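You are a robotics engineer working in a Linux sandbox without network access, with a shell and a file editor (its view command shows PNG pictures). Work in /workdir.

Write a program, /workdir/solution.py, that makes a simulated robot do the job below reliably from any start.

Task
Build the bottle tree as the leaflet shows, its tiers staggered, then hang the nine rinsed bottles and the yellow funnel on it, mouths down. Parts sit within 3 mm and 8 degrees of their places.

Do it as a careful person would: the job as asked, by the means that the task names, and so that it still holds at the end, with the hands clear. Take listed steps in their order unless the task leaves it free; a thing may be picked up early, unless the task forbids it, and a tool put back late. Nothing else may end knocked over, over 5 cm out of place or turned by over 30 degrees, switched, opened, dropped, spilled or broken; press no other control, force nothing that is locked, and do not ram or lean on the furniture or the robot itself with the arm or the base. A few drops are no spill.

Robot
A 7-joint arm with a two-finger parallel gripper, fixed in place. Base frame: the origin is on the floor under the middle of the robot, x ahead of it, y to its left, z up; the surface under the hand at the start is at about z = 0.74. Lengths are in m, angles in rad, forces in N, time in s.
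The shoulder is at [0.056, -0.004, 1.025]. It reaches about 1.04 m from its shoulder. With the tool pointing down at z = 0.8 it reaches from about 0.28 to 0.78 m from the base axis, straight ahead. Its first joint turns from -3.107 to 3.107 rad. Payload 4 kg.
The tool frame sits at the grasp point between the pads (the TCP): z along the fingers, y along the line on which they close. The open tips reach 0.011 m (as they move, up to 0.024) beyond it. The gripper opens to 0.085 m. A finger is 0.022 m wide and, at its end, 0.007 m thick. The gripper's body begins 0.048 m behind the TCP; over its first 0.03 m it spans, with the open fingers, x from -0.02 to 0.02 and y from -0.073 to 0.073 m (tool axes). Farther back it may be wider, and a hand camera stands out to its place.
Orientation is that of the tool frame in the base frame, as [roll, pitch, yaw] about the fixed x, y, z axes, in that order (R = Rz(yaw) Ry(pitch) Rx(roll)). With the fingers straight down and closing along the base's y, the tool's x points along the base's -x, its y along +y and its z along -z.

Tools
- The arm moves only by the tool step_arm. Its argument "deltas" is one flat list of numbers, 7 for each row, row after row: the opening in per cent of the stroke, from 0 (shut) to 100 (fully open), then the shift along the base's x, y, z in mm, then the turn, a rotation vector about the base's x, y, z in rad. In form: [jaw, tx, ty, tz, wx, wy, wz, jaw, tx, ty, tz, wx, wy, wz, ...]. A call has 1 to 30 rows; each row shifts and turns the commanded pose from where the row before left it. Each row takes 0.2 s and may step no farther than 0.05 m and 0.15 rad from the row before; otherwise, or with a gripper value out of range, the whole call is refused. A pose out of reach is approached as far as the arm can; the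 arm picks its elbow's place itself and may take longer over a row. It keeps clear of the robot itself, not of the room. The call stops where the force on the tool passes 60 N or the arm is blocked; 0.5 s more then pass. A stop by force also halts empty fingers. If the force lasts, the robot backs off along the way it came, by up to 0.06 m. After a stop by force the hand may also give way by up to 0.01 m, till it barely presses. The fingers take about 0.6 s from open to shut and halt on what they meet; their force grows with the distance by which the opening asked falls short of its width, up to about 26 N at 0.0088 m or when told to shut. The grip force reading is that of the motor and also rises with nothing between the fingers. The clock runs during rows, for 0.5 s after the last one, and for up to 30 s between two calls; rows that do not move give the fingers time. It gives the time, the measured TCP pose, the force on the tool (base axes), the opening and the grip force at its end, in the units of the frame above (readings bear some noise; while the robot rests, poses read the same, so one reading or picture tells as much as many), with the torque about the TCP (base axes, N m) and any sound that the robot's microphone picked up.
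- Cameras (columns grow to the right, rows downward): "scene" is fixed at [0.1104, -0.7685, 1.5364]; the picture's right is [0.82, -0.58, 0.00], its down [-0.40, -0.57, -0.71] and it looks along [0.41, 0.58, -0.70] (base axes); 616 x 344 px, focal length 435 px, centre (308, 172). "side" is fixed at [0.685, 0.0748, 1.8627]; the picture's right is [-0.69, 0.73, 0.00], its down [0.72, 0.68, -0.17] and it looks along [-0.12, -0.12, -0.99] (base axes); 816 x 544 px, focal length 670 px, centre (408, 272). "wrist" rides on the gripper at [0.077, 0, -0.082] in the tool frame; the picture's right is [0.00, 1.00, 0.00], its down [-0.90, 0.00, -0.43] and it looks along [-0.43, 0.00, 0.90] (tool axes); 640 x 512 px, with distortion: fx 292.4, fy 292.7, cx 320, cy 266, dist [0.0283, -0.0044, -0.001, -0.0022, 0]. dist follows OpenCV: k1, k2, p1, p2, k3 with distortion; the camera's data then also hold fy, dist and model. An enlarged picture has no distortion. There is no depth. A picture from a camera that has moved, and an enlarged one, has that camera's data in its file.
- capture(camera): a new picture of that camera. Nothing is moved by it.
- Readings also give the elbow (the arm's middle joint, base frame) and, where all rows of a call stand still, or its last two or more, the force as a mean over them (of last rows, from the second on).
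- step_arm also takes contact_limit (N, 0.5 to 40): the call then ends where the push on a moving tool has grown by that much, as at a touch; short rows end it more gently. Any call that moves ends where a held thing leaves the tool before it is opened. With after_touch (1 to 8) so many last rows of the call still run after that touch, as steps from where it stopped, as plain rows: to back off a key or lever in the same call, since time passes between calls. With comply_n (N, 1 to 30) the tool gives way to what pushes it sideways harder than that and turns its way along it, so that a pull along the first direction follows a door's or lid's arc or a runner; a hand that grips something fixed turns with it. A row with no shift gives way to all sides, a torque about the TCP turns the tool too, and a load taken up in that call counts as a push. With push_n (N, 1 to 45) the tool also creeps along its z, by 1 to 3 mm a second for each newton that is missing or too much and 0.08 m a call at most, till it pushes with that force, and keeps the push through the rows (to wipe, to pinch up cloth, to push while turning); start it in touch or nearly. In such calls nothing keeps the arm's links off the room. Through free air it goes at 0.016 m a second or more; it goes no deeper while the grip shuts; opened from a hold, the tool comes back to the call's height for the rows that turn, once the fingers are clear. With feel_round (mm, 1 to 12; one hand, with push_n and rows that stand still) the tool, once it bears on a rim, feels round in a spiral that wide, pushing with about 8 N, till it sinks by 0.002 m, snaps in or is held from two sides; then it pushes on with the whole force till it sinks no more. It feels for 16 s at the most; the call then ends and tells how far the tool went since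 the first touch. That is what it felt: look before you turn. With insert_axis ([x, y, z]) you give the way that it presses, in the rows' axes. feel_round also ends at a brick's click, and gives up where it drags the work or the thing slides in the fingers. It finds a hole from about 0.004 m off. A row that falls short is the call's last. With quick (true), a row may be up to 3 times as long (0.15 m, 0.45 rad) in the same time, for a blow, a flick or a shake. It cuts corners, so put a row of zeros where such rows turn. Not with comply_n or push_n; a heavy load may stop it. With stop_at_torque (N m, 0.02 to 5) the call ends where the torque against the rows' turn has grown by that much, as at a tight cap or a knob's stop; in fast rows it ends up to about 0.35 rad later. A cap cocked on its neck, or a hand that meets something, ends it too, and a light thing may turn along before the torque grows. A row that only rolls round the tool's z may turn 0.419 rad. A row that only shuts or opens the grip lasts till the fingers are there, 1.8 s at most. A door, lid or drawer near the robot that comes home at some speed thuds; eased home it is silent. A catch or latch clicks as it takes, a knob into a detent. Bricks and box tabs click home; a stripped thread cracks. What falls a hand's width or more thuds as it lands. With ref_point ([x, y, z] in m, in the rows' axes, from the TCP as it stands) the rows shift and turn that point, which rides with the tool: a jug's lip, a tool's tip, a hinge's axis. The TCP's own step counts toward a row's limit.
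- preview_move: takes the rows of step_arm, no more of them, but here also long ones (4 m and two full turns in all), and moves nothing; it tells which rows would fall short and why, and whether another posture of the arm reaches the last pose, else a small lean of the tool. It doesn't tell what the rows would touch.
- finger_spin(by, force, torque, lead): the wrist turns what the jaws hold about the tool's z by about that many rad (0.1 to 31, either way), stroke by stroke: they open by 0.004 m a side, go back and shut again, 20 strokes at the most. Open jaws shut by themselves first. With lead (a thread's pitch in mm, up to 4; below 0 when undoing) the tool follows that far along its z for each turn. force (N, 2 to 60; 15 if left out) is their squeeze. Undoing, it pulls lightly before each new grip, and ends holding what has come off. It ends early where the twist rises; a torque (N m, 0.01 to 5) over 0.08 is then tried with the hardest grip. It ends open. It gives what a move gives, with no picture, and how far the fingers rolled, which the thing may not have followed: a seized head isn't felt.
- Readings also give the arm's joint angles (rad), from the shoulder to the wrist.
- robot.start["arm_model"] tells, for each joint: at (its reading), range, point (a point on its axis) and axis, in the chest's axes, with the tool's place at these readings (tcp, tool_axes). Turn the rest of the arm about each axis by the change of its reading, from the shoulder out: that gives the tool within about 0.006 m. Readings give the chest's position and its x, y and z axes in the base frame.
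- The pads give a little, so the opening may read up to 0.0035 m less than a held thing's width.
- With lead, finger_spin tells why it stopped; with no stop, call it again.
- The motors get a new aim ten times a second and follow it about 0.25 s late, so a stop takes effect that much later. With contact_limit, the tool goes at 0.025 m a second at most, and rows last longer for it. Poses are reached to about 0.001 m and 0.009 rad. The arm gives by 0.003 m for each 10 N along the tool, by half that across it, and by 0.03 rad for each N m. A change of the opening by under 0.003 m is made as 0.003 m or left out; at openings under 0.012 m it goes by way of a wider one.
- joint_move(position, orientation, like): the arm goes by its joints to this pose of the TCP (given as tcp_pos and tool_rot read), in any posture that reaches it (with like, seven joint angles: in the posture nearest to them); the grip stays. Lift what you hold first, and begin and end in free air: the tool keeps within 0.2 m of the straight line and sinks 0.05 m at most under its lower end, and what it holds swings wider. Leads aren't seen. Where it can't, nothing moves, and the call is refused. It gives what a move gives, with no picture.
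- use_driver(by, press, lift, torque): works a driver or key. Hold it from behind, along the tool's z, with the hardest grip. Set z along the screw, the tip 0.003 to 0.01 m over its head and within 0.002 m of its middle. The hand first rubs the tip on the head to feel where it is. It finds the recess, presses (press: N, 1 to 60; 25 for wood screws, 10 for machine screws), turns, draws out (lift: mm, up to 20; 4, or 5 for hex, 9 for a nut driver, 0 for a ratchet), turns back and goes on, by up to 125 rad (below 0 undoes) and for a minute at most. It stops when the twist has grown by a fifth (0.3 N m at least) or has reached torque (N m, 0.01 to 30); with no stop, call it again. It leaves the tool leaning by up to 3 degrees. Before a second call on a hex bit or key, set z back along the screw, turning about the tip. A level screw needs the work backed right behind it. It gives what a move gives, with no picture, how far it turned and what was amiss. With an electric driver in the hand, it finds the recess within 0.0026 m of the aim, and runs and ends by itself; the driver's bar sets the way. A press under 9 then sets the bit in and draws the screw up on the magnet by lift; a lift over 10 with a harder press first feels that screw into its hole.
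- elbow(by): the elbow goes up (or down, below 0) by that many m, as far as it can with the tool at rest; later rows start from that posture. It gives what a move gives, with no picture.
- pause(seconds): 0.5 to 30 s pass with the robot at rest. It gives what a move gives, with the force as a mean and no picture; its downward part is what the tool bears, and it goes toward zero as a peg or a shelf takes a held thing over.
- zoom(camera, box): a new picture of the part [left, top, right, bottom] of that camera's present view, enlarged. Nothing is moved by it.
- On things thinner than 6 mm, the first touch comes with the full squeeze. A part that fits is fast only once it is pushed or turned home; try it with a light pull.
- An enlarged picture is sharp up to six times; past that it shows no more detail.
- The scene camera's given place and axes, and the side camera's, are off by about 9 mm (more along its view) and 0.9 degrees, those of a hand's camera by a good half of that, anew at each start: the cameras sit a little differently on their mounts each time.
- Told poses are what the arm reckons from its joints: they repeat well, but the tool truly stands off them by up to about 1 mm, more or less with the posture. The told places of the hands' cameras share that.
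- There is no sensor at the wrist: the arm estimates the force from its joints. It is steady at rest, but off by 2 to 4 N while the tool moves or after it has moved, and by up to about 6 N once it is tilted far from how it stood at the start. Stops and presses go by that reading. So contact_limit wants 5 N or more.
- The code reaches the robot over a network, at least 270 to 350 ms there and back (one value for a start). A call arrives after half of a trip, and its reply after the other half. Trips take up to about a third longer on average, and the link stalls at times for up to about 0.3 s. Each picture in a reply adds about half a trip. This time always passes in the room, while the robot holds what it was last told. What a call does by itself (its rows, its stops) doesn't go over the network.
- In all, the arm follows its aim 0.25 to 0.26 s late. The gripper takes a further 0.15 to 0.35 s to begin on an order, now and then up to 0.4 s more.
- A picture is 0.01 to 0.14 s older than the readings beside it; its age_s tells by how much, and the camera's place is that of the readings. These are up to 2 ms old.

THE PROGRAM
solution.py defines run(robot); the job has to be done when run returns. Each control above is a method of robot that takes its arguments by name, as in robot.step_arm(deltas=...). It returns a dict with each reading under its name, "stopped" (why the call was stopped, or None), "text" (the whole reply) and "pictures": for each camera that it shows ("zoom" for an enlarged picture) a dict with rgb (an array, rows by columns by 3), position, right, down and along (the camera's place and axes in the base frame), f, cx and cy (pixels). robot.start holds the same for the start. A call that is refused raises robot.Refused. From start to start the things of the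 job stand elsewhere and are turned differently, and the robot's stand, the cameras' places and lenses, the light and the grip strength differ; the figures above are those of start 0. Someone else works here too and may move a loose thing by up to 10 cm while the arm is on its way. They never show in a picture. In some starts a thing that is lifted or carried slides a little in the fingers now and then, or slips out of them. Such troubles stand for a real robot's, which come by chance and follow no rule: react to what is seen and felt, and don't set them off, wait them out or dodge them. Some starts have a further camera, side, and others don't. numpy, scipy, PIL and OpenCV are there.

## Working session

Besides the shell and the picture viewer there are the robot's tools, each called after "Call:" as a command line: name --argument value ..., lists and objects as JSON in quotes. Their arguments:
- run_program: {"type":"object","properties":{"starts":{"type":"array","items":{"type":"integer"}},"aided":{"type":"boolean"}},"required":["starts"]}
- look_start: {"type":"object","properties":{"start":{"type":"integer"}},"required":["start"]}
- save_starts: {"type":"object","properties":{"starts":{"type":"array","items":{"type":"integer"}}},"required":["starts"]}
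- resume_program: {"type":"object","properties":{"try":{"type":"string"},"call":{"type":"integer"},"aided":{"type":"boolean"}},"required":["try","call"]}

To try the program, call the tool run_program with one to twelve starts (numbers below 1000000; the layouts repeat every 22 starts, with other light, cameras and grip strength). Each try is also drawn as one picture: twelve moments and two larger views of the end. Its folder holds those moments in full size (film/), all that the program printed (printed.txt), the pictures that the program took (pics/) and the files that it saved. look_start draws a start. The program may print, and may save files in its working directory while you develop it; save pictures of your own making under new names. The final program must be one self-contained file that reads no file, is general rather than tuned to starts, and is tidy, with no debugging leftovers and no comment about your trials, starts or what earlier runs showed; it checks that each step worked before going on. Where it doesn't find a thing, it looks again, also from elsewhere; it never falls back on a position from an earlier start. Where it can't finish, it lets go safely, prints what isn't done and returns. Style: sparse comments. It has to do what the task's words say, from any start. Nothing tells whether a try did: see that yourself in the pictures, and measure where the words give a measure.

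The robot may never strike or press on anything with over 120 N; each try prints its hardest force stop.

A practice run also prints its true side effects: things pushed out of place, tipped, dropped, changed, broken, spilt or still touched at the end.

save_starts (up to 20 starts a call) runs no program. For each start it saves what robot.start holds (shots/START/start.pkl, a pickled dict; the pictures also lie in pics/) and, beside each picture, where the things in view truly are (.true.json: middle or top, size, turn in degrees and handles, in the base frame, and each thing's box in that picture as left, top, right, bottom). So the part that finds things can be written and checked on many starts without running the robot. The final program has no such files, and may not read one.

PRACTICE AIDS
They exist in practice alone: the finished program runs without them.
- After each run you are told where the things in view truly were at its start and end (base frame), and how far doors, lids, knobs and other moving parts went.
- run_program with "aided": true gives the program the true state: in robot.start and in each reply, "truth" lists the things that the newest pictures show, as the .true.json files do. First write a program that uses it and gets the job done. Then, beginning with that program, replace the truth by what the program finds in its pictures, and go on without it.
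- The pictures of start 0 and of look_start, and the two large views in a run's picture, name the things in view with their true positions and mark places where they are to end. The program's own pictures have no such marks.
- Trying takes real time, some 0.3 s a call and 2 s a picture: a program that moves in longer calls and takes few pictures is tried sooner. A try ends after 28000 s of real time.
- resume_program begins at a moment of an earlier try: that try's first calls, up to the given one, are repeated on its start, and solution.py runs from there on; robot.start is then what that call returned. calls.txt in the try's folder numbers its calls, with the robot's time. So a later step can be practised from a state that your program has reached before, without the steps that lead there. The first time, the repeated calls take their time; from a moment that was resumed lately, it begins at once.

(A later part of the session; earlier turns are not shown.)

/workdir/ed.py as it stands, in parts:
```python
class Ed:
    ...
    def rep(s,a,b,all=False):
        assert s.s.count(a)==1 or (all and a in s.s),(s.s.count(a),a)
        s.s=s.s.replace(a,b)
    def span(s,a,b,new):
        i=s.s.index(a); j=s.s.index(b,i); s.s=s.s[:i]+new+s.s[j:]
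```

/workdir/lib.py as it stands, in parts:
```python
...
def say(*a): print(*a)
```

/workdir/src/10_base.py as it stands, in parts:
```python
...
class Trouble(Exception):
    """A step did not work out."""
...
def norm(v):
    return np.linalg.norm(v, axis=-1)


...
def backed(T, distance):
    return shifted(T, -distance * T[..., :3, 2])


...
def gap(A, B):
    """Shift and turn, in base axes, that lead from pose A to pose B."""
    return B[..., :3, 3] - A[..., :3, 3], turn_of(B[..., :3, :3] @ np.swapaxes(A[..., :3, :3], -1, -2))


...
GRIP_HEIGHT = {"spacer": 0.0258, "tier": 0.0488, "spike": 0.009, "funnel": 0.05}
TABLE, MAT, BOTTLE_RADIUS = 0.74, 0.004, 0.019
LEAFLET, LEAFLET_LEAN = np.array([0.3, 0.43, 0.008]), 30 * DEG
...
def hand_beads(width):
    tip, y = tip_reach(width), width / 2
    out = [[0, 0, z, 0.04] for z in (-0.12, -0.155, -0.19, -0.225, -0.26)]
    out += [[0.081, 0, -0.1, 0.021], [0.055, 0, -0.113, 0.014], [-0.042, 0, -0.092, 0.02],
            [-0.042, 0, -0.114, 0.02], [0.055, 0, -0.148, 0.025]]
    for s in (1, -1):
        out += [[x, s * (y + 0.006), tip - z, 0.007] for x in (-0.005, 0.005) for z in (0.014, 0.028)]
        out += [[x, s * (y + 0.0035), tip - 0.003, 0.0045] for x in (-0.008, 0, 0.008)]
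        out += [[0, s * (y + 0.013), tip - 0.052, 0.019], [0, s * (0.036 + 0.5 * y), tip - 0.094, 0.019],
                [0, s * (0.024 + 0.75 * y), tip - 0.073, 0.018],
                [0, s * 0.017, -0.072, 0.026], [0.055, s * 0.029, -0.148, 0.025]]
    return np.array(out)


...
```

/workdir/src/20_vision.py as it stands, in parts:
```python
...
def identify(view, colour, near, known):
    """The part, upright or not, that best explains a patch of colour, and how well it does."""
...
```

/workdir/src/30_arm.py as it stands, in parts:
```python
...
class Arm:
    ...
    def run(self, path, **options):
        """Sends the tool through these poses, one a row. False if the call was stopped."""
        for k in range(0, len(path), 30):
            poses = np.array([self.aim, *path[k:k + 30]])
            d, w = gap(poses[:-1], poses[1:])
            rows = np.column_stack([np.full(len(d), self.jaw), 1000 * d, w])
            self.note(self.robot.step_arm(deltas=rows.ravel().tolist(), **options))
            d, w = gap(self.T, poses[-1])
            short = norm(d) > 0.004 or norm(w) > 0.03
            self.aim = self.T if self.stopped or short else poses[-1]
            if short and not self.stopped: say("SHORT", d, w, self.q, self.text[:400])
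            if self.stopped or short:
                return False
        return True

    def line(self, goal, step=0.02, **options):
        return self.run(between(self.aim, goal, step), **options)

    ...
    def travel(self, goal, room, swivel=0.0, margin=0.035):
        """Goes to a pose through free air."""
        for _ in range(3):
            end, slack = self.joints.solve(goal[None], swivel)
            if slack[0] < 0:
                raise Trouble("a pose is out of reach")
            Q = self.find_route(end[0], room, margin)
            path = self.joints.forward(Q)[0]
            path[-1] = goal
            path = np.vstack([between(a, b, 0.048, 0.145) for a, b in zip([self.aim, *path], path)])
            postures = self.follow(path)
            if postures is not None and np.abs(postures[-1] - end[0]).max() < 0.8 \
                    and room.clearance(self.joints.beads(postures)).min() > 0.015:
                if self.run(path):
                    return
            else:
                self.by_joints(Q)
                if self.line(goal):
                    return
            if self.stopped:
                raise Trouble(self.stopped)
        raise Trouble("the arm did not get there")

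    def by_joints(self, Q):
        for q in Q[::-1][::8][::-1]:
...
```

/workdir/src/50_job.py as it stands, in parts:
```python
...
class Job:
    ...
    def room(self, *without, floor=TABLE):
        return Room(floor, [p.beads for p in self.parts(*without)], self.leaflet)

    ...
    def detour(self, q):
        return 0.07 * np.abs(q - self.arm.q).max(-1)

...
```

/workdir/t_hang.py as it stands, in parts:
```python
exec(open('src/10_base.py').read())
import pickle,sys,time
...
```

```bash
cd /workdir && cat src/50_job.py
```

```text
# ---------------------------------------------------------------- the job

ORDER = ("dish", "spacer", "tier", "tier", "tier", "spacer", "spike", "funnel")
TIERS = (2, 3, 4)
SIZE = {"dish": 0.05, "spacer": 0.05, "tier": 0.08, "spike": 0.055, "funnel": 0.06, "bottle": 0.075}
NO_LOAD = np.zeros((0, 4))
STAND_OFF = 0.066
ALL_ROUND = np.arange(-150, 181, 30) * DEG


class Job:
    def __init__(self, robot):
        self.robot, self.arm = robot, Arm(robot)
        self.plan = self.leaflet = self.held = self.origin = None
        self.loose, self.tree, self.hung, self.missed = [], [], {}, []
        self.checked = False

    def parts(self, *without):
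        return [p for p in (*self.loose, *self.tree, *self.hung.values()) if p not in without]

    def room(self, *without, floor=TABLE):
        return Room(floor, [p.beads for p in self.parts(*without)], self.leaflet)

    def strain(self, room, poses, width, load=NO_LOAD):
        """How awkward each pose is (10 or more if it will not do), and its posture."""
        flat = poses.reshape(-1, 4, 4)
        q, slack = self.arm.joints.solve(flat)
        clear = self.arm.clearance(room, flat, q, width, load)
        cost = sum(np.maximum(1 - x, 0) ** 2 + 10 * (x < 0) for x in (clear / 0.02, slack / 0.3))
        return cost.reshape(poses.shape[:-2]), q.reshape(poses.shape[:-2] + (7,))

    def detour(self, q):
        return 0.07 * np.abs(q - self.arm.q).max(-1)

    def face(self, target, distance, lean=0.2, ways=(0,), sides=ALL_ROUND, ahead=15 * DEG):
        """Points the camera down at the target, from the handiest of several poses."""
        arm, room = self.arm, self.room(floor=TABLE + 0.04)
        out, extra = heading(target - arm.joints.shoulder), np.array([0, -0.15, 0.2, 0.45, 0.8])
        poses = np.array([[aimed(target, distance, (lean + more) * level(out + way) - UP, level(out + side), ahead)
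                           for way in ways for side in sides] for more in extra])
        arm.jaw = 100.0
        cost, q = self.strain(room, poses, 0.085)
        cost += 1.5 * np.abs(extra)[:, None] + self.detour(q)
        if cost.min() >= 10:
            raise Trouble("a place cannot be looked at")
        arm.travel(poses.reshape(-1, 4, 4)[cost.argmin()], room)

    def look(self, target, distance, radius=None, **how):
        self.face(target, distance, **how)
        return self.arm.snap(target if radius else None, radius)

    # ---- finding things

    def survey(self):
        self.loose, self.tree, self.arm.mount[:] = [], [], 0
        scene = View(self.robot.start["pictures"]["scene"])
        dish = Plan([scene], TABLE + 0.02).largest("red", 0.05, 0.08)
        middle = heading(self.arm.T[:3, 3] if dish is None else dish)
        views = []
        for a in middle + np.array([0.5, 0, -0.5]) * np.copysign(1, wrap(heading(self.arm.T[:3, 3]) - middle)):
            T = aimed(0.72 * level(a) + TABLE * UP, 0.62, 0.45 * level(a) - UP, level(a), 20 * DEG)
            self.arm.travel(T, Room(TABLE + 0.2, leaflet=self.leaflet))
            views.append(self.arm.snap())
        self.arm.cloth = max(view.cloth for view in views)
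        for view in views:
            view.cloth = self.arm.cloth
        dish = Plan(views, TABLE + 0.02).largest("red", 0.07, 0.12)
        if dish is None:
            raise Trouble("the dish is not to be seen")
        dish = dish - 0.02 * UP
        self.leaflet = Plan(views, TABLE + 0.003).find_leaflet(dish)
        self.tree = [Part("dish", pose(dish))]
        self.measure_tree(views, self.arm.mount)
        self.leaflet = Plan(views, TABLE + 0.003).find_leaflet(dish)
        plan = Plan(views, TABLE, self.leaflet)
        mat = plan.largest("pale", 0.12, 0.15)
        self.plan = plan
        for view in views:
            self.take_stock(view)
        if mat is not None:
            self.find_bottles(mat)

    def move_tree(self, T):
        move = T @ inv(self.tree[0].T)
        for part in (*self.tree, *self.hung.values()):
            part.T = move @ part.T

    def measure_tree(self, wide=(), mount=None):
        """Fits the tree to pictures from three sides; with a mount, the hand camera's error too."""
        dish, height = self.tree[0], self.tree[-1].T[2, 3] - TABLE
        far = [self.look(dish.middle, distance + height, 0.135, sides=[side]) for side, distance in ((0, 0.38), (1.4, 0.27), (-1.4, 0.3))]
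        reds = [cv2.GaussianBlur(100 * v.colours["red"].astype(np.float32), (0, 0), 1.5) for v in far]
        self.move_tree(refine(far, RIM, dish.T, [0.02, 0.02, 0, 0, 0, 0], [20, 15, 10, 5, 2], mount=mount, images=reds)[0])
        near = [self.look(self.tree[-1].middle, 0.16 + height, 0.045 + height / 2, lean=0.2 + height, ways=[side * height * 2],
                          sides=[side], ahead=18 * DEG) for side in (-1.7, 0, 1.7)]
        model = placed(shape(self.tree), inv(dish.T))
        fits = [refine(near, model, dish.T @ S, [0.003, 0.003, 0, 0, 0, 0.15], [3, 2, 1, 1]) for S in spins(range(-24, 36, 12))]
        views = [*wide, *far, *near]
        T, _ = refine(views, model, max(fits, key=lambda f: f[1])[0], [0.005, 0.005, 0, 0, 0, 0.1], [3, 2, 1.5, 1, 1], mount=mount)
        self.move_tree(T)
        shares = [refine([view], model, T, np.zeros(6), [2])[1] for view in views if view.shows(dish.middle[None])[0]]
        say("tree", np.round(shares, 2), T[:3, 3], heading(T[:3, 0]) / DEG, self.arm.mount * 1000)
        if min(shares) < 0.2:
            raise Trouble("the tree did not stay where it was")
        return near

    def find_tree(self):
        """Finds the tree anew, and strikes off what does not sit on it."""
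        dish = self.tree[0]
        view = self.look(dish.middle, 0.52)
        T, score = seek(view, view.steps, RIM, dish.T, dish.middle, lattice(0.15, 0.003, *FLAT), [0 * UP], 0.0015)
        say("rim", np.round(gap(dish.T, T)[0] * 1000), round(score, 2))
        self.move_tree(T)
        views = self.measure_tree()
        while len(self.tree) > (len(ORDER) - 1 if self.hung else 1):
            top, blockers = self.tree[-1], shape(self.tree[:-1])
            fits = [refine(views, MODEL[top.kind], shifted(top.T, z * UP), [0.004, 0.004, 0.004, 0.1, 0.1, 0.1],
                           [5, 3, 2, 1, 1], blockers=blockers) for z in (0, 0.007, 0.014)]
            T, share = max(fits, key=lambda f: f[1])
            say("top", top.kind, np.round(np.array(gap(top.T, T)).ravel() * 1000, 1), share)
            if share > 0.35 and self.is_seated(top, T):
                break
            self.tree.pop()
            if share > 0.35:
                self.loose.append(Part(top.kind, T, -5))
                break
            self.search(top.kind, top.middle)

    def is_seated(self, part, T):
        loose = 2 if part.kind == "funnel" else 1
        return norm(T[:3, 3] - part.T[:3, 3]) < 0.004 * loose and slant(T[:3, 2]) < 6 * DEG * loose

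    def add(self, part):
        """Notes a loose part. Of more than there can be, the most doubtful go."""
        part.doubt += sum(p.kind == part.kind and p.off(part.T) < 0.01 for p in self.missed)
        loose = [part] + [p for p in self.loose if not overlap(p, part)]
        spare = sorted((p for p in loose if p.kind == part.kind), key=lambda p: p.doubt)[self.needed(part.kind):]
        self.loose = [p for p in loose if p not in spare]

    def needed(self, kind):
        return 9 - len(self.hung) if kind == "bottle" else ORDER[len(self.tree):].count(kind)

    def lacks(self, kind):
        return sum(p.kind == kind and p.doubt < 1 for p in self.loose) < self.needed(kind)

    def take_stock(self, view):
        """Has a close look at every patch of colour that the known parts do not explain."""
        for colour, near in patches(view, self.plan, self.parts()):
            known = self.parts()
            if norm(near[:2]) > 1.05 or any(norm((p.middle - near)[:2]) < 0.6 * SIZE[p.kind] for p in known):
                continue
            close = self.look(near + 0.03 * UP, 0.3, 0.11 if colour == "red" else 0.08, lean=0.55, ways=np.arange(-2, 3) * 45 * DEG)
            part, score = identify(close, colour, near, known)
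            say("stock", colour, near, part and (part.kind, part.T[:3, 3], round(slant(part.T[:3, 2]) / DEG)), round(score, 2))
            if score > 0.4:
                part.doubt = max(0, 0.7 - score)
                self.add(part)

    def find_bottles(self, spot):
        middle = np.r_[spot[:2], TABLE + MAT + BOTTLE_RADIUS]
        self.face(middle, 0.46, lean=0.0)
        tiles = [self.arm.snap(middle + 0.11 * self.arm.T[:3, :3] @ [x, y, 0], 0.135) for x in (-1, 1) for y in (-1, 1)]
        view = overhead(tiles, middle, 0.25)
        others = shape(self.parts(*(p for p in self.loose if p.kind == "bottle")))
        covered = behind_leaflet(view, self.leaflet) | behind_hand(view) | silhouette(view, others) | ~view.rgb.any(-1)
        covered, cloth = covered.astype(np.float32), view.colours["blue"].astype(np.float32)

        def in_sight(bottle):
            X = bottle.beads[:, :3]
            return np.abs(X - middle).max() < 0.23 and not sample(covered, view.pixel(X)).any()

        self.loose = [p for p in self.loose if p.kind != "bottle" or not in_sight(p)]
        found = lying_bottles(view, middle, 0.23)
        say("bottles", [(round(s, 2), in_sight(b)) for b, s in found])
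        for bottle, score in found:
            if score > 0.2 and in_sight(bottle) and self.plan.covers(bottle.middle):
                off_mat = sample(cloth, view.pixel(bottle.middle + lattice(0.03, 0.01, *FLAT))).mean() > 0.5
                self.add(Part("bottle", shifted(bottle.T, -MAT * UP * off_mat), (0.24 / score) ** 8))

    def search(self, kind, hint):
        """Looks for the parts of this kind that are missing: round the hint, then all over the table."""
        spots = self.plan.X[::80, ::80][self.plan.top[::80, ::80]]
        spots = spots[(norm(spots[:, :2]) < 0.9) & (Room(0, [], self.leaflet).clearance(spheres_at(spots, 0)[:, None]) > 0.06)]
        seen = np.full((1, 3), 9.0)
        for spot in [np.r_[hint[:2], TABLE], *spots[np.argsort(norm(spots - hint))]]:
            if self.lacks(kind) and norm(seen - spot).min() > 0.12:
                seen = np.vstack([seen, spot])
                try:
                    self.find_bottles(spot) if kind == "bottle" else self.take_stock(self.look(spot, 0.5))
                except Trouble as trouble:
                    print("While searching:", trouble)

    # ---- taking a thing and letting go

    def sight(self, part):
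        """Measures a loose part anew and tells how far it stood off."""
        view = self.arm.snap(part.middle, SIZE[part.kind])
        if part.kind == "bottle":
            turned = Part("bottle", about(part.middle, np.pi * UP) @ part.T)
            T, score = max((fit_lying(view, p, 0.03, 0.008) for p in (part, turned)), key=lambda f: f[1])
        else:
            T, score = fit_standing(view, part, 0.012, shape(self.parts(part)))
        off = part.off(T)
        say("sight", part.kind, round(off * 1000, 1), round(score, 2))
        if score < (0.25 if part.kind == "bottle" else 0.35):
            return np.inf
        part.T = T
        return off

    def fetch(self, kind, later):
        """Takes a part of this kind, by a grip that also suits its place; later rates the grips for that."""
        holds, costs = grips(kind)
        costs = costs + later(holds)
        for _ in range(5):
            if not any(p.kind == kind and p.doubt < 1 for p in self.loose):
                self.search(kind, self.tree[0].middle)
            plans, parts = [], [p for p in self.loose if p.kind == kind]
            for part, tight in product(parts, (False, True)):
                room = self.room(*parts) if tight and kind == "bottle" else self.room(part)
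                poses, opening = part.T @ holds, GRIP_WIDTH[kind] + (0.008 if tight else 0.02)
                cost, q = self.strain(room, np.array([poses, backed(poses, 0.07)]), opening)
                cost = costs + cost.sum(0) + self.detour(q[1])
                if cost.min() < 10:
                    plans.append((cost.min() + part.doubt + 3 * tight, part, holds[cost.argmin()], opening))
            if not plans:
                self.loose = [p for p in self.loose if p not in parts]
                continue
            say("plan", kind, round(min(p[0] for p in plans), 2))
            if self.grasp(*min(plans, key=lambda p: p[0])[1:]):
                return
        raise Trouble(f"no {kind} could be taken")

    def grasp(self, part, hold, opening):
        arm = self.arm
        arm.jaw = opening / 0.00085
        arm.travel(backed(part.T @ hold, 0.07), self.room())
        off = self.sight(part)
        if off < 0.015:
            goal = part.T @ hold
            arrived = arm.line(backed(goal, 0.03)) and arm.line(goal, 0.01, contact_limit=8)
            off = self.sight(part)
            if (arrived or norm(gap(arm.T, goal)[0]) < 0.003) and off < 0.005:
                arm.set_jaw(0)
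                say("grip", arm.width)
                if -0.005 < arm.width - GRIP_WIDTH[part.kind] < 0.007:
                    self.lift(part)
                    return True
                arm.set_jaw(opening)
            arm.line(backed(goal, 0.07))
        part.doubt += 0.3
        if off == np.inf:
            self.loose.remove(part)
            self.missed.append(part)
            self.search(part.kind, part.middle)
        return False

    def lift(self, part):
        arm = self.arm
        self.loose.remove(part)
        if part.doubt >= 0:
            self.origin = part.T
        self.held = Part(part.kind, shifted(inv(arm.T) @ part.T, [0, -(inv(arm.T) @ np.r_[part.middle, 1])[1], 0]))
        arm.load = self.held.beads
        arm.line(shifted(arm.aim, 0.05 * (UP if part.doubt < 0 else unit(2 * UP - arm.aim[:3, 2]))))
        if arm.stopped:
            raise Trouble(arm.stopped)

    def is_held(self):
        return self.arm.width > GRIP_WIDTH[self.held.kind] - 0.006

    def sight_held(self, view):
        """Measures how the part lies in the fingers now."""
        part = Part(self.held.kind, self.arm.T @ self.held.T)
        T, score = fit_held(view, part, self.arm.T)
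        say("held", part.kind, np.round(np.array(gap(part.T, T)).ravel() @ np.kron(np.eye(2), self.arm.T[:3, :3]) * 1000, 1), round(score, 2))
        if not self.is_held() or score < 0.3:
            raise Trouble(f"the {part.kind} is not in the fingers as it was")
        self.held.T = inv(self.arm.T) @ T
        self.arm.load = self.held.beads

    def sight_tree(self, view, part, blockers):
        """Measures a part of the tree from close by, if enough of it shows."""
        T, share = refine([view], MODEL[part.kind], part.T, [0.002, 0.002, 0.0003, 0, 0, 0.02], [3, 2, 1, 1], blockers=blockers)
        say("target", part.kind, np.round(np.array(gap(part.T, T)).ravel() * 1000, 1), round(share, 2), len(visible_edges(view, part.model, blockers)[0]))
        if share > 0.4:
            part.T = T
        elif share < 0.3 and len(visible_edges(view, part.model, blockers)[0]) > 100:
            raise Trouble("the tree is not where it was")

    def release(self, retreat):
        self.arm.set_jaw(GRIP_WIDTH[self.held.kind] + 0.018)
        self.held, self.arm.load = None, NO_LOAD
        self.arm.line(backed(self.arm.aim, retreat))

    def put_back(self):
        arm, kind = self.arm, self.held.kind
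        places = self.origin @ spins(range(0, 360, SYMMETRY[kind]))
        goals = places @ inv(self.held.T)
        cost, q = self.strain(self.room(), np.array([goals, shifted(goals, 0.05 * UP)]), GRIP_WIDTH[kind] + 0.018)
        k = (cost.sum(0) + self.detour(q[1])).argmin()
        arm.travel(shifted(goals[k], 0.05 * UP), self.room())
        arm.line(shifted(goals[k], 0.001 * UP), 0.005, contact_limit=6)
        self.loose.append(Part(kind, places[k]))
        self.release(0.07)

    def free_hand(self):
        """Puts back what is held; if it has fallen, looks where it went."""
        if self.held and self.is_held():
            self.put_back()
        elif self.held:
            kind, below = self.held.kind, self.arm.T[:3, 3]
            self.release(0.03)
            self.search(kind, below)

    # ---- building

    def seat_poses(self, kind):
        below = self.tree[-1]
        yaws = np.arange(0, 360, 30 if kind == "funnel" else 60)
        if kind == "tier":
            away = heading(below.T[:3, 3] - self.arm.joints.shoulder)
            turn = below.kind == "tier" or abs(wrap(heading(below.T[:3, 0]) - away, 120 * DEG)) < 30 * DEG
            yaws = yaws[int(turn)::2]
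        return shifted(below.T, SEAT[below.kind] * UP) @ spins(yaws)

    def hover(self, kind, goal):
        return shifted(goal, UP * (0.085 if kind == "funnel" else 0.04) - 0.045 * unit(goal[..., :3, 0] * [1, 1, 0]))

    def seat_strain(self, kind, goals):
        poses = np.array([goals, self.hover(kind, goals), backed(goals, 0.07)])
        cost, q = self.strain(self.room() if kind == "tier" else self.room(self.tree[-1]), poses, GRIP_WIDTH[kind] + 0.018)
        return cost.sum(0), q[1]

    def stack(self, kind):
        arm, below = self.arm, self.tree[-1]
        self.fetch(kind, lambda holds: self.seat_strain(kind, self.seat_poses(kind)[:, None] @ holds)[0].min(0))
        places = inv(below.T) @ self.seat_poses(kind)
        goals = below.T @ places @ inv(self.held.T)
        cost, q = self.seat_strain(kind, goals)
        k = (cost + self.detour(q)).argmin()
        for _ in range(3):
            arm.travel(self.hover(kind, goals[k]), self.room())
            view = arm.snap((apply(arm.T, self.held.T[None, :3, 3])[0] + below.middle) / 2 + 0.01 * UP, 0.075)
            self.sight_held(view)
            self.sight_tree(view, below, placed(self.held.model, arm.T))
            place = below.T @ places[k]
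            if self.lower(place @ inv(self.held.T), 0.07 if kind == "funnel" else 0.024):
                self.release(0.07)
                self.tree.append(Part(kind, place))
                return self.check_top()
        raise Trouble(f"the {kind} does not go on")

    def lower(self, goal, above):
        """Brings the held part over its post and down till it bears. False if it is not home by then."""
        arm = self.arm
        over = shifted(goal, max(above, arm.aim[2, 3] - goal[2, 3]) * UP)
        if not arm.run([*between(arm.aim, over, 0.02), *between(over, shifted(goal, above * UP), 0.02), shifted(goal, above * UP)]):
            raise Trouble(arm.stopped or "the arm did not get there")
        arm.line(shifted(goal, -0.003 * UP), 0.005, contact_limit=7)
        say("seat", np.round(gap(goal, arm.T)[0] * 1000, 1), arm.force, (arm.stopped or "")[:50])
        if arm.T[2, 3] - goal[2, 3] < 0.009 or not self.is_held():
            return True
        arm.line(over)
        return False

    def check_top(self):
        top = self.tree[-1]
        view = self.arm.snap(top.middle, 0.08)
        T, share = refine([view], MODEL[top.kind], top.T, [0.003, 0.003, 0.003, 0.02, 0.02, 0.05], [3, 2, 1, 1])
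        say("after", np.round(np.array(gap(top.T, T)).ravel() * 1000, 1), round(share, 2))
        if share < 0.4 or not self.is_seated(top, T):
            raise Trouble(f"the {top.kind} is not seen in its place")
        top.T = frame([*T[:2, 3], top.T[2, 3]], UP, T[:3, 0])

    # ---- hanging

    def peg(self, n, k):
        return self.tree[n].T @ PEGS[k] @ pose(COLLAR * UP)

    def hang_strain(self, peg, goals):
        poses = np.array([goals, shifted(goals, STAND_OFF * peg[:3, 2]), backed(goals, 0.05)])
        cost, q = self.strain(self.room(), poses, GRIP_WIDTH["bottle"] + 0.016)
        return cost.sum(0), q[1]

    def sight_tiers(self, way=0.0):
        """The tiers have play on their posts: measures how each is turned now."""
        view, scores = self.look(self.tree[3].middle + 0.02 * UP, 0.36, 0.15, lean=0.6, ways=[way]), []
        for tier in [self.tree[n] for n in TIERS]:
            model, blockers = MODEL["tier"], shape(p for p in self.tree if p is not tier)
            shifts, turns = lattice(0.003, 0.001, *FLAT), lattice(0.12, 0.015, UP)
            T, score = seek(view, view.steps, model, tier.T, tier.middle, shifts, turns, 0.0005, blockers)
            T, _ = refine([view], model, T, [0.002, 0.002, 0.0003, 0, 0, 0.03], [2, 1, 1], blockers=blockers)
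            say("tier", np.round(np.array(gap(tier.T, T)).ravel() * 1000, 1), round(score, 2))
            scores.append(score)
            if score > 0.25:
                tier.T = frame(tier.T[:3, 3], UP, T[:3, 0])
        if np.mean(scores) < 0.25:
            raise Trouble("the tree does not stand as it was built")
        return view

    def hang(self, n, k):
        self.sight_tiers()
        arm, peg, rolls = self.arm, self.peg(n, k), spins(range(0, 360, 15))
        self.fetch("bottle", lambda holds: self.hang_strain(peg, (peg @ rolls)[:, None] @ holds)[0].min(0))
        goals = peg @ rolls @ inv(self.held.T)
        cost, q = self.hang_strain(peg, goals)
        i = (cost + self.detour(q)).argmin()
        say("hang", n, k, "roll", i * 15, "cost", round(cost[i], 2), "tilt", round(180 - slant(self.held.T[2, :3]) / DEG))
        arm.travel(shifted(goals[i], STAND_OFF * peg[:3, 2]), self.room())
        self.sight_tree(arm.snap(peg[:3, 3] + 0.01 * peg[:3, 2], 0.06), self.tree[n], shape(p for p in self.tree if p is not self.tree[n]))
        self.sight_held(arm.snap(apply(arm.T, self.held.middle[None])[0], 0.066))
        peg = self.peg(n, k)
        self.thread(peg @ rolls[i] @ inv(self.held.T), peg[:3, 2])
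        self.release(0.05)
        self.check_bottle(n, k)

    def thread(self, goal, axis):
        """Slides the held bottle down a peg till it is nearly home."""
        arm = self.arm
        if not arm.run([*between(arm.aim, shifted(goal, 0.058 * axis), 0.02), shifted(goal, 0.058 * axis)]):
            raise Trouble(arm.stopped or "the arm did not get there")
        arm.line(shifted(goal, 0.003 * axis), 0.005, contact_limit=6)
        short = gap(goal, arm.T)[0] @ axis
        say("on", round(short * 1000, 1), arm.force, (arm.stopped or "")[:50])
        if short > 0.012 and self.is_held():
            arm.line(shifted(goal, STAND_OFF * axis), 0.01)
            raise Trouble("a bottle does not go on its peg")

    def sagging(self, n, k):
        return Part("bottle", self.peg(n, k) @ pose(w=[0, SAG, 0]))

    def check_bottle(self, n, k):
        peg = self.peg(n, k)
        bottle = self.hung[n, k] = self.sagging(n, k)
        T, score = fit_hung(self.arm.snap(bottle.middle, 0.075), bottle, peg, shape(self.tree))
        short = (T[:3, 3] - peg[:3, 3]) @ peg[:3, 2]
        say("hung", round(short * 1000, 1), round(score, 2))
        if score < 0.28 or short > 0.005:
            self.check_bottles([(n, k)])

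    def check_bottles(self, pegs):
        """Looks at these pegs from several sides; a bottle that is missing from one is sought."""
        for way in (0, -70 * DEG, 70 * DEG):
            if pegs:
                view = self.sight_tiers(way)
                fits = {key: fit_hung(view, self.sagging(*key), self.peg(*key), shape(self.tree)) for key in pegs}
                say("check", {key: (round(f[1], 2), round(norm(f[0][:3, 3] - self.peg(*key)[:3, 3]) * 1000)) for key, f in fits.items()})
                pegs = [key for key, (T, score) in fits.items() if score < 0.28 or norm(T[:3, 3] - self.peg(*key)[:3, 3]) > 0.006]
        for key in pegs:
            bottle = self.hung.pop(key)
            self.search("bottle", bottle.middle)
            if self.lacks("bottle"):
                self.hung[key] = bottle
                print("A bottle is not seen properly on its peg.")

    # ---- the whole of it

    def free_pegs(self):
        """The empty pegs from the lowest tier up; on a tier, those that point away from the robot first."""
        away = unit(self.tree[0].T[:3, 3] * [1, 1, 0])
        pegs = [(n, k) for n in TIERS for k in range(3) if (n, k) not in self.hung]
        return sorted(pegs, key=lambda key: (key[0], -self.peg(*key)[:3, 2] @ away))

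    def step(self):
        """Does the next thing that the leaflet asks for."""
        if self.plan is None:
            self.survey()
        elif len(self.tree) < len(ORDER) - 1:
            self.stack(ORDER[len(self.tree)])
        elif self.free_pegs():
            self.hang(*self.free_pegs()[0])
        elif len(self.tree) < len(ORDER):
            self.stack("funnel")
        else:
            self.check_bottles(list(self.hung))
            self.checked = not self.free_pegs()

    def work(self):
        failures = 0
        for _ in range(60):
            if self.checked or failures > 4:
                return
            try:
                if failures and self.plan:
                    self.free_hand()
                    self.find_tree()
                self.step()
                failures = 0
            except (Trouble, self.robot.Refused) as trouble:
                print("Trying again:", trouble)
                failures += 1

    def finish(self):
        if self.checked:
            return print("The tree is built; the nine bottles and the funnel hang on it.")
        try:
            if self.held and self.is_held():
                self.put_back()
        except (Trouble, self.robot.Refused) as trouble:
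            print("The held part could not be put back:", trouble)
        self.arm.line(shifted(self.arm.aim, 0.05 * UP), contact_limit=8)
        print("Not done:", ", ".join([*ORDER[max(1, len(self.tree)):], f"{9 - len(self.hung)} bottles"]))


def run(robot):
    job = Job(robot)
    job.work()
    job.finish()
```

```bash
cd /workdir && cat mk.sh mkd.sh dev/log.py dev/drop.py lib.py ed.py && ls && ls runs | tail -15
```

```text
cd /workdir; cat src/*.py dev/log.py > solution.py; python3 -m pyflakes solution.py 2>/dev/null; python3 -c "import ast;ast.parse(open('solution.py').read())"
cd /workdir; (cat src/*.py dev/log.py; echo "SEED=$1; DROP_KINDS='$2'"; cat dev/drop.py) > solution.py; python3 -m pyflakes solution.py 2>/dev/null


import pickle,sys,time,traceback
np.set_printoptions(precision=4,suppress=True,linewidth=170)
LOG=[]; NOTES=open('notes.txt','w'); CUR={}
def say(*a): print(f"[{len(LOG)-1} {CUR.get('t','')}]",*a,file=NOTES,flush=True)
_print=print
def print(*a,**k):
    _print(*a,**k)
    if 'file' not in k: say('PRINT',*a)
class Tap:
    def __init__(s,robot): s.r=robot
    def __getattr__(s,n):
        a=getattr(s.r,n)
        if n in('start','Refused'): return a
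        def f(**k):
            r=a(**k); CUR['t']=r.get('time_s'); CUR['n']=CUR.get('n',0)+1
            if r.get('truth') is not None: CUR['truth']=r['truth']
            if 'sound' in r['text'] or (r.get('stopped') and 'as much as was asked' not in r['stopped']): print('!! call',CUR['n'],(r.get('stopped') or '')[:60],[l for l in r['text'].split('\n') if l.split(':')[0] in('time_s','tcp_pos','width') or 'sound' in l])
            return r
        return f
def run(robot):
    j=CUR['job']=Job(Tap(robot)); snap=j.arm.snap
    def tapped(*a,**k):
        v=snap(*a,**k); f=sys._getframe(1); tag=[]
        while f and f.f_code.co_name!='step' and f.f_code.co_name!='work': tag.append(f.f_code.co_name); f=f.f_back
        d={a:b for a,b in v.__dict__.items() if a not in('tone','rgb')}; d['png']=cv2.imencode('.png',v.rgb)[1]
        LOG.append(dict(tag=' '.join(tag),view=d,truth=CUR.get('truth'),T=j.arm.T,width=j.arm.width,mount=j.arm.mount.copy(),target=a,leaflet=j.leaflet,call=CUR['n'],
          held=j.held and (j.held.kind,j.held.T),tree=[(p.kind,p.T) for p in j.tree],loose=[(p.kind,p.T) for p in j.loose],hung={k:p.T for k,p in j.hung.items()}))
        return v
    j.arm.snap=tapped
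    try: j.work(); j.finish()
    except Exception: print(traceback.format_exc())
    finally: print('time',CUR['t'],'cpu',round(time.process_time())); pickle.dump(LOG,open('log.pkl','wb'))

DROP_P=0.4
_Tap=Tap
class Tap(_Tap):
    def __init__(s,robot):
        s.r=robot; s.rng=np.random.default_rng(int(abs(robot.start['tcp_pos'][0])*1e4)+SEED); s.left=None; s.obj=None; s.n=0
    def step_arm(s,deltas,**k):
        f=_Tap.__getattr__(s,'step_arm'); j=CUR['job']; rows=np.array(deltas).reshape(-1,7)
        if j.held is not s.obj:
            s.obj=j.held; s.left=None
            if j.held and j.held.kind in DROP_KINDS and s.rng.random()<DROP_P and s.n<6: s.left=int(s.rng.uniform(1,14))
        if s.left is None or k or rows[0,0]>0: return f(deltas=deltas,**k)
        if s.left>=len(rows)-1:
            s.left-=len(rows)-1; return f(deltas=deltas)
        rows=rows[:s.left+3]; rows[s.left:,0]=(j.arm.width+0.006)/0.00085; s.left=None; s.n+=1
        r=f(deltas=rows.ravel().tolist()); r=f(deltas=[100.,0,0,0,0,0,0]); r=f(deltas=[0.,0,0,0,0,0,0]*3)
        print('INJECTED drop',j.held.kind,r['tcp_pos'],'call',CUR['n']); r['stopped']='held thing left the tool'
        return r
import glob,pickle,sys,time
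for f in sorted(glob.glob('/workdir/src/*.py')): exec(compile(open(f).read(),f,'exec'))
from mont import mont
from PIL import Image
np.set_printoptions(precision=4,suppress=True,linewidth=170)
def revive(d):
    v=View.__new__(View); v.cloth=1.42; v.__dict__.update(d); v.rgb=cv2.imdecode(d['png'],1) if 'png' in d else d['rgb']; v.tone=cv2.GaussianBlur(20*np.sqrt(v.rgb.astype(np.float32)+10),(0,0),1.0); return v
def draw(v,model,im=None,col=(0,255,0),see=True,step=0.002):
    X,_=edges(model,v.eye,step); X=X[v.shows(X)]
    if see: X=X[~hidden(model,X,v.eye)]
    im=v.rgb.copy() if im is None else im
    for u in v.pixel(X): cv2.circle(im,tuple(np.round(u*8).astype(int)),5,col,-1,cv2.LINE_AA,3)
    return im
exec(open('/workdir/dev/e6.py').read().split('class Tap')[0])
RUNS=[r.split('/')[-2] for r in sorted(glob.glob('/workdir/runs/*/log.pkl'))]
def load(run):
    L=pickle.load(open(glob.glob(f'/workdir/runs/{run}/log.pkl')[0],'rb'))
    for e in L:
        e['v']=revive(e['view'])
        if 'survey' in e['tag']: e['v'].correct(L[-1]['mount'])
    return L

def say(*a): print(*a)
class Ed:
    def __init__(s,p): s.p='/workdir/src/'+p; s.s=open(s.p).read()
    def __enter__(s): return s
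    def __exit__(s,t,*a):
        if t is None: open(s.p,'w').write(s.s)
    def rep(s,a,b,all=False):
        assert s.s.count(a)==1 or (all and a in s.s),(s.s.count(a),a)
        s.s=s.s.replace(a,b)
    def span(s,a,b,new):
        i=s.s.index(a); j=s.s.index(b,i); s.s=s.s[:i]+new+s.s[j:]
acc.pkl
dev
ed.py
funnels.pkl
helds.pkl
lib.py
m0.npy
m1.py
m2.py
m3.py
m4.py
meas.py
mk.sh
mkd.sh
mont.py
montage.py
pairs.pkl
pics
runs
shots
solution.py
src
start0
t1.py
t10.py
t11.py
t12.py
t13.py
t14.py
t15.py
t16.py
t17.py
t18.py
t2.py
t3.py
t4.py
t5.py
t6.py
t7.py
t8.py
t9.py
t_bot.py
t_cal.py
t_fing.py
t_hang.py
t_hung.py
t_ik.py
t_parts.py
t_peg.py
t_peg2.py
t_peg3.py
t_peg4.py
t_peg5.py
t_peg6.py
t_peg7.py
t_peg8.py
t_pick.py
truth.py
012_start12
012_start3
012_start7
013_start1
013_start12
013_start13
013_start14
013_start15
013_start16
013_start17
013_start7
014_start18
014_start19
014_start20
014_start21
```

View /workdir/start0/pics/000_scene.png

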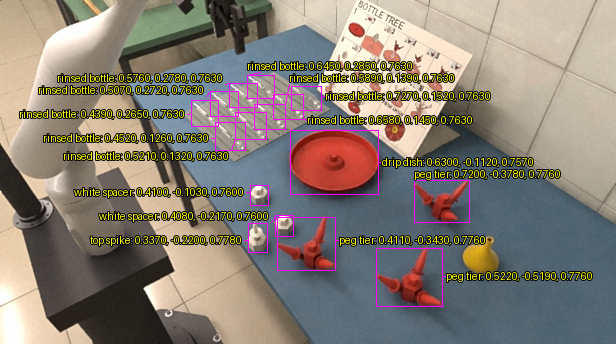

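```bash
cd /workdir && grep -h -A3 SHORT runs/01[2-4]*/notes.txt | cut -c1-260 | head -40; ls shots | head -30; cat t16.py
```

```text
[62 393.9] SHORT [-0.0002 -0.0001 -0.0042] [ 0.0006 -0.0013  0.0005] [-0.014  0.887 -0.023  1.096  0.016  1.162  2.278] time_s: 393.9
tcp_pos: [0.6726, -0.0006, 0.8557]
tool_rot: [3.142, -0.005, 2.283]
ft_force: [-1.8, -0.8, 5.6]
--
[65 411.4] SHORT [ 0.0002 -0.0002  0.0044] [-0.0018 -0.0001  0.0043] [-0.663  0.981  0.131  0.913  0.035  1.033  2.553] time_s: 411.4
tcp_pos: [0.5724, -0.5002, 0.8605]
tool_rot: [-3.142, 0.26, 1.843]
ft_force: [-0.6, -0.2, -0.6]
--
[84 553.0] SHORT [-0.0006  0.0001 -0.004 ] [0.0016 0.0041 0.0004] [-0.007  0.534  0.211  2.187 -2.529  0.712  2.747] time_s: 553.0
tcp_pos: [0.6623, -0.0038, 0.9462]
tool_rot: [-3.128, -1.044, 0.178]
ft_force: [-0.9, 1.4, 8.7]
--
[84 556.8] SHORT [0.     0.0006 0.0044] [ 0.0008 -0.0019  0.0009] [-0.049  0.374  0.239  2.332 -2.428  0.714  2.721] time_s: 556.8
tcp_pos: [0.6029, -0.016, 0.977]
tool_rot: [-3.129, -1.042, 0.178]
ft_force: [2.0, 1.0, 0.9]
--
[86 566.4] SHORT [-0.0007  0.0018 -0.0034] [-0.004   0.0254  0.0157] [ 0.038  0.92   0.398  1.449 -0.435  1.361  0.009] time_s: 566.4
tcp_pos: [0.4777, -0.0248, 0.7993]
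tool_rot: [-3.124, 0.503, -0.488]
ft_force: [-1.3, -2.9, 7.2]
--
[87 568.5] SHORT [ 0.0008 -0.0023  0.0026] [ 0.0046 -0.0277 -0.011 ] [ 0.033  0.942  0.403  1.297 -0.394  1.525 -0.035] time_s: 568.5
tcp_pos: [0.4939, -0.03, 0.8279]
tool_rot: [3.122, 0.546, -0.48]
ft_force: [0.0, 0.5, 0.3]
--
[88 572.5] SHORT [-0.0002  0.0019 -0.0024] [-0.0028  0.0315  0.0109] [ 0.035  0.916  0.387  1.454 -0.426  1.349  0.009] time_s: 572.5
tcp_pos: [0.4773, -0.0253, 0.7983]
tool_rot: [-3.122, 0.497, -0.482]
ft_force: [-1.3, -2.9, 7.5]
--
[89 574.4] SHORT [-0.0003 -0.0022  0.0022] [ 0.0054 -0.0281 -0.0112] [ 0.028  0.944  0.393  1.292 -0.387  1.527 -0.042] time_s: 574.4
tcp_pos: [0.4952, -0.0304, 0.8283]
tool_rot: [3.121, 0.546, -0.48]
ft_force: [0.4, -0.1, -0.9]
--
0
1
10
11
12
13
14
15
16
17
18
19
2
20
21
3
4
5
6
7
8
9
exec(open('lib.py').read())
import sys
ims=[]
for run in sys.argv[1:]:
    L=pickle.load(open(f'runs/{run}/log.pkl','rb'))
    prev=None
    for i,e in enumerate(L):
        if 'free_hand' in e['tag'] and (prev is None or 'free_hand' not in prev):
            odd=[]
            for t in e['truth']:
                c=np.array(t['centre']); kn=[Part(k,T) for k,T in e['loose']+e['tree']]+[Part('bottle',T) for T in e['hung'].values()]
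                if min(norm(p.middle-c) for p in kn)>0.022: odd.append((t['name'],t['centre'],t['tilt'],'r',round(norm(c[:2]-e['tree'][0][1][:2,3]),3)))
            print(run,i,odd)
        prev=e['tag']
    del L
```

```bash
cd /workdir && cat > /tmp/e.py <<'EOF'
import sys; sys.path.insert(0,'/workdir')
from ed import Ed
with Ed('10_base.py') as e:
    e.rep("[0.055, s * 0.029, -0.148, 0.025]]","[0.056, s * 0.031, -0.149, 0.029]]")
    e.rep("[-0.042, 0, -0.114, 0.02], [0.055, 0, -0.148, 0.025]]","[-0.042, 0, -0.114, 0.02], [0.056, 0, -0.149, 0.029]]")
    e.rep("TABLE, MAT, BOTTLE_RADIUS = 0.74, 0.004, 0.019","TABLE, MAT, DISH_FLOOR, BOTTLE_RADIUS = 0.74, 0.004, 0.006, 0.019")
with Ed('30_arm.py') as e:
    e.rep('''        """Sends the tool through these poses, one a row. False if the call was stopped."""''','''        """Sends the tool through these poses, one a row. False if it was stopped or fell short."""''')
    e.span("            d, w = gap(self.T, poses[-1])\n","        return True\n",'''            self.aim = self.T if self.stopped else poses[-1]
            if not self.stopped and not self.is_at(poses[-1], 0.004): say("SHORT", *gap(self.T, poses[-1]), self.q, self.force)
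            if self.stopped or not self.is_at(poses[-1], 0.004):
                return False
''')
    e.rep('''    def line(self, goal''','''    def is_at(self, goal, within):
        d, w = gap(self.T, goal)
        return norm(d) < within and norm(w) < 7.5 * within

    def line(self, goal''')
    e.span("                if self.run(path):\n","        raise Trouble(\"the arm did not get there\")",'''                self.run(path)
            else:
                self.by_joints(Q)
                self.line(goal)
            if self.stopped:
                raise Trouble(self.stopped)
            if self.is_at(goal, 0.002):
                return
            say("RESYNC", *gap(self.T, goal))
            self.aim = self.T
''')
with Ed('50_job.py') as e:
    e.rep('''    def strain(self''','''    def support(self, point):
        """The height of what lies under a point: the dish's floor or the table."""
        return TABLE + DISH_FLOOR * (norm((point - self.tree[0].middle)[:2]) < 0.105)

    def strain(self''')
    e.rep("part, score = identify(close, colour, near, known)","part, score = identify(close, colour, np.r_[near[:2], self.support(near)], known)")
    e.rep('''                room = self.room(*parts) if tight and kind == "bottle" else self.room(part)
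''','''                room = self.room(*(parts if tight and kind == "bottle" else [part]), floor=self.support(part.middle))
''')
    e.rep('''                cost = costs + cost.sum(0) + self.detour(q[1])
                if cost.min() < 10:
                    plans''','''                cost = costs + cost.sum(0) + self.detour(q[1]) + max(0, part.doubt) * self.arm.random.random(len(holds))
                if cost.min() < 10:
                    plans''')
    e.rep("arrived = arm.line(backed(goal, 0.03)) and arm.line(goal, 0.01, contact_limit=8)","arrived = arm.line(goal, 0.01, contact_limit=8)")
    e.rep("if (arrived or norm(gap(arm.T, goal)[0]) < 0.003) and off < 0.005:","if (arrived or arm.is_at(goal, 0.003)) and off < 0.005:")
EOF
python3 /tmp/e.py && sh mk.sh && cat t_hang.py | head -40; cat t17.py t18.py | head -80
```

```text
exec(open('src/10_base.py').read())
import pickle,sys,time
from truth import truth
np.set_printoptions(precision=2,suppress=True,linewidth=170)
def grasp(a,s):
    # tool in the bottle frame (z from mouth to base, x = up at pickup)
    z=np.array([-np.sin(a),0,-np.cos(a)]); return frame([0,0,s],z,[np.cos(a),0,-np.sin(a)])
K=Joints(pickle.load(open('shots/0/start.pkl','rb')))
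print({k:len(beads(m)) for k,m in MODEL.items()},len(hand_beads(.05)))
for dist,lf in ((0.69,0.15),(0.6,0.14),(0.52,0.16)):
  dish=np.array([dist,-0.1,0.74])
  for tier in range(3):
    for az in np.arange(0,181,30)*DEG:
        tiers=[pose(dish+UP*(0.042+0.048*k),UP*(az+(k-tier)*60*DEG)) for k in range(3)]
        M=[f for T in tiers for f in placed(MODEL['tier'],T)]+placed(MODEL['spacer'],pose(dish+UP*.186))+placed(MODEL['spike'],pose(dish+UP*.21))
        for k in range(tier+1):
            for j in range(3):
                if (k,j)!=(tier,0): M+=placed(MODEL['bottle'],tiers[k]@PEGS[j]@pose(UP*COLLAR))
        room=Room(0.74+0.03,[beads(M)],leaflet_pose(dish+[lf,0.05,0],level(0)))
        C=[(a,s,phi) for a in (35,45,55,65) for s in (0.07,0.085) for phi in range(-180,180,15)]
        T=np.array([tiers[tier]@PEGS[0]@pose(UP*COLLAR,UP*(phi+180)*DEG)@grasp(a*DEG,s) for a,s,phi in C])
        ax=(tiers[tier]@PEGS[0])[:3,2]
        T2=shifted(T,ax*0.065); T3=shifted(T,-T[:,:3,2]*0.045)
        best=np.full(len(C),-9.)
        cl=np.minimum.reduce([room.clearance(carried(t,hand_beads(0.055))) for t in (T,T2,T3)])
        sw=np.zeros(len(C))
        for swv in (0,):
            q,s1=K.solve(T,swv); q2,s2=K.solve(T2,swv); q3,s3=K.solve(T3,swv)
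            sl=np.minimum.reduce([s1,s2,s3]); cl2=np.minimum(cl,room.clearance(K.beads(q))-0.02)
            sc=np.minimum(cl2/0.02,sl/0.2)
        out=''
        for a in (35,45,55,65):
            i=max([k for k in range(len(C)) if C[k][0]==a],key=lambda k:sc[k]); out+=f' | {C[i]} c{cl2[i]*1000:.0f} s{sl[i]:.2f}'
        print(dist,tier,round(az/DEG),out)
exec(open('lib.py').read())
ims=[]
for run,ii in (('014_start18',(114,115,116)),('014_start19',(24,25,37,38)),('014_start20',(32,)),('014_start21',(23,24,68,))):
    L=pickle.load(open(f'runs/{run}/log.pkl','rb'))
    for i in ii:
        e=L[i]; v=revive(e['view']); im=draw(v,shape([Part(k,T) for k,T in e['loose']]),step=0.003)
        if 'take_stock' not in e['tag'] and 'search' in e['tag']:
            c=np.clip(v.pixel(e['tree'][0][1][:3,3]).astype(int),[125,100],[515,412]); im=cv2.resize(v.rgb[c[1]-100:c[1]+100,c[0]-125:c[0]+125],(640,512),interpolation=cv2.INTER_CUBIC)
        cv2.putText(im,f'{run[4:]} {i}',(5,30),0,1,(255,255,0),2); ims.append(im)
    del L
mont(ims,'pics/a.jpg',4,450)
exec(open('lib.py').read())
L=pickle.load(open('runs/014_start18/log.pkl','rb'))
for i in (115,116):
    e=L[i]; T=e['T']; tree=[Part(k,M) for k,M in e['tree']]
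    H=hand_beads(0.04); W=carried(T,H)
    for n in TIERS:
        for k in range(3):
            tip=apply(tree[n].T@PEGS[k],np.array([[0,0,0.0987]])); Y=apply(inv(T),tip)[0]
            d=norm(H[:,:3]-Y)-H[:,3]
            if d.min()<0.04: print(i,n,k,'tool frame',np.round(Y*1000),'clear',round(d.min()*1000,1),H[d.argmin()],'from tcp',np.round((tip[0]-T[:3,3])*1000))
    print([(t['name'],t['yaw'],t['tilt'],t['centre']) for t in e['truth'] if t['name'] in('peg tier','drip dish')])
```

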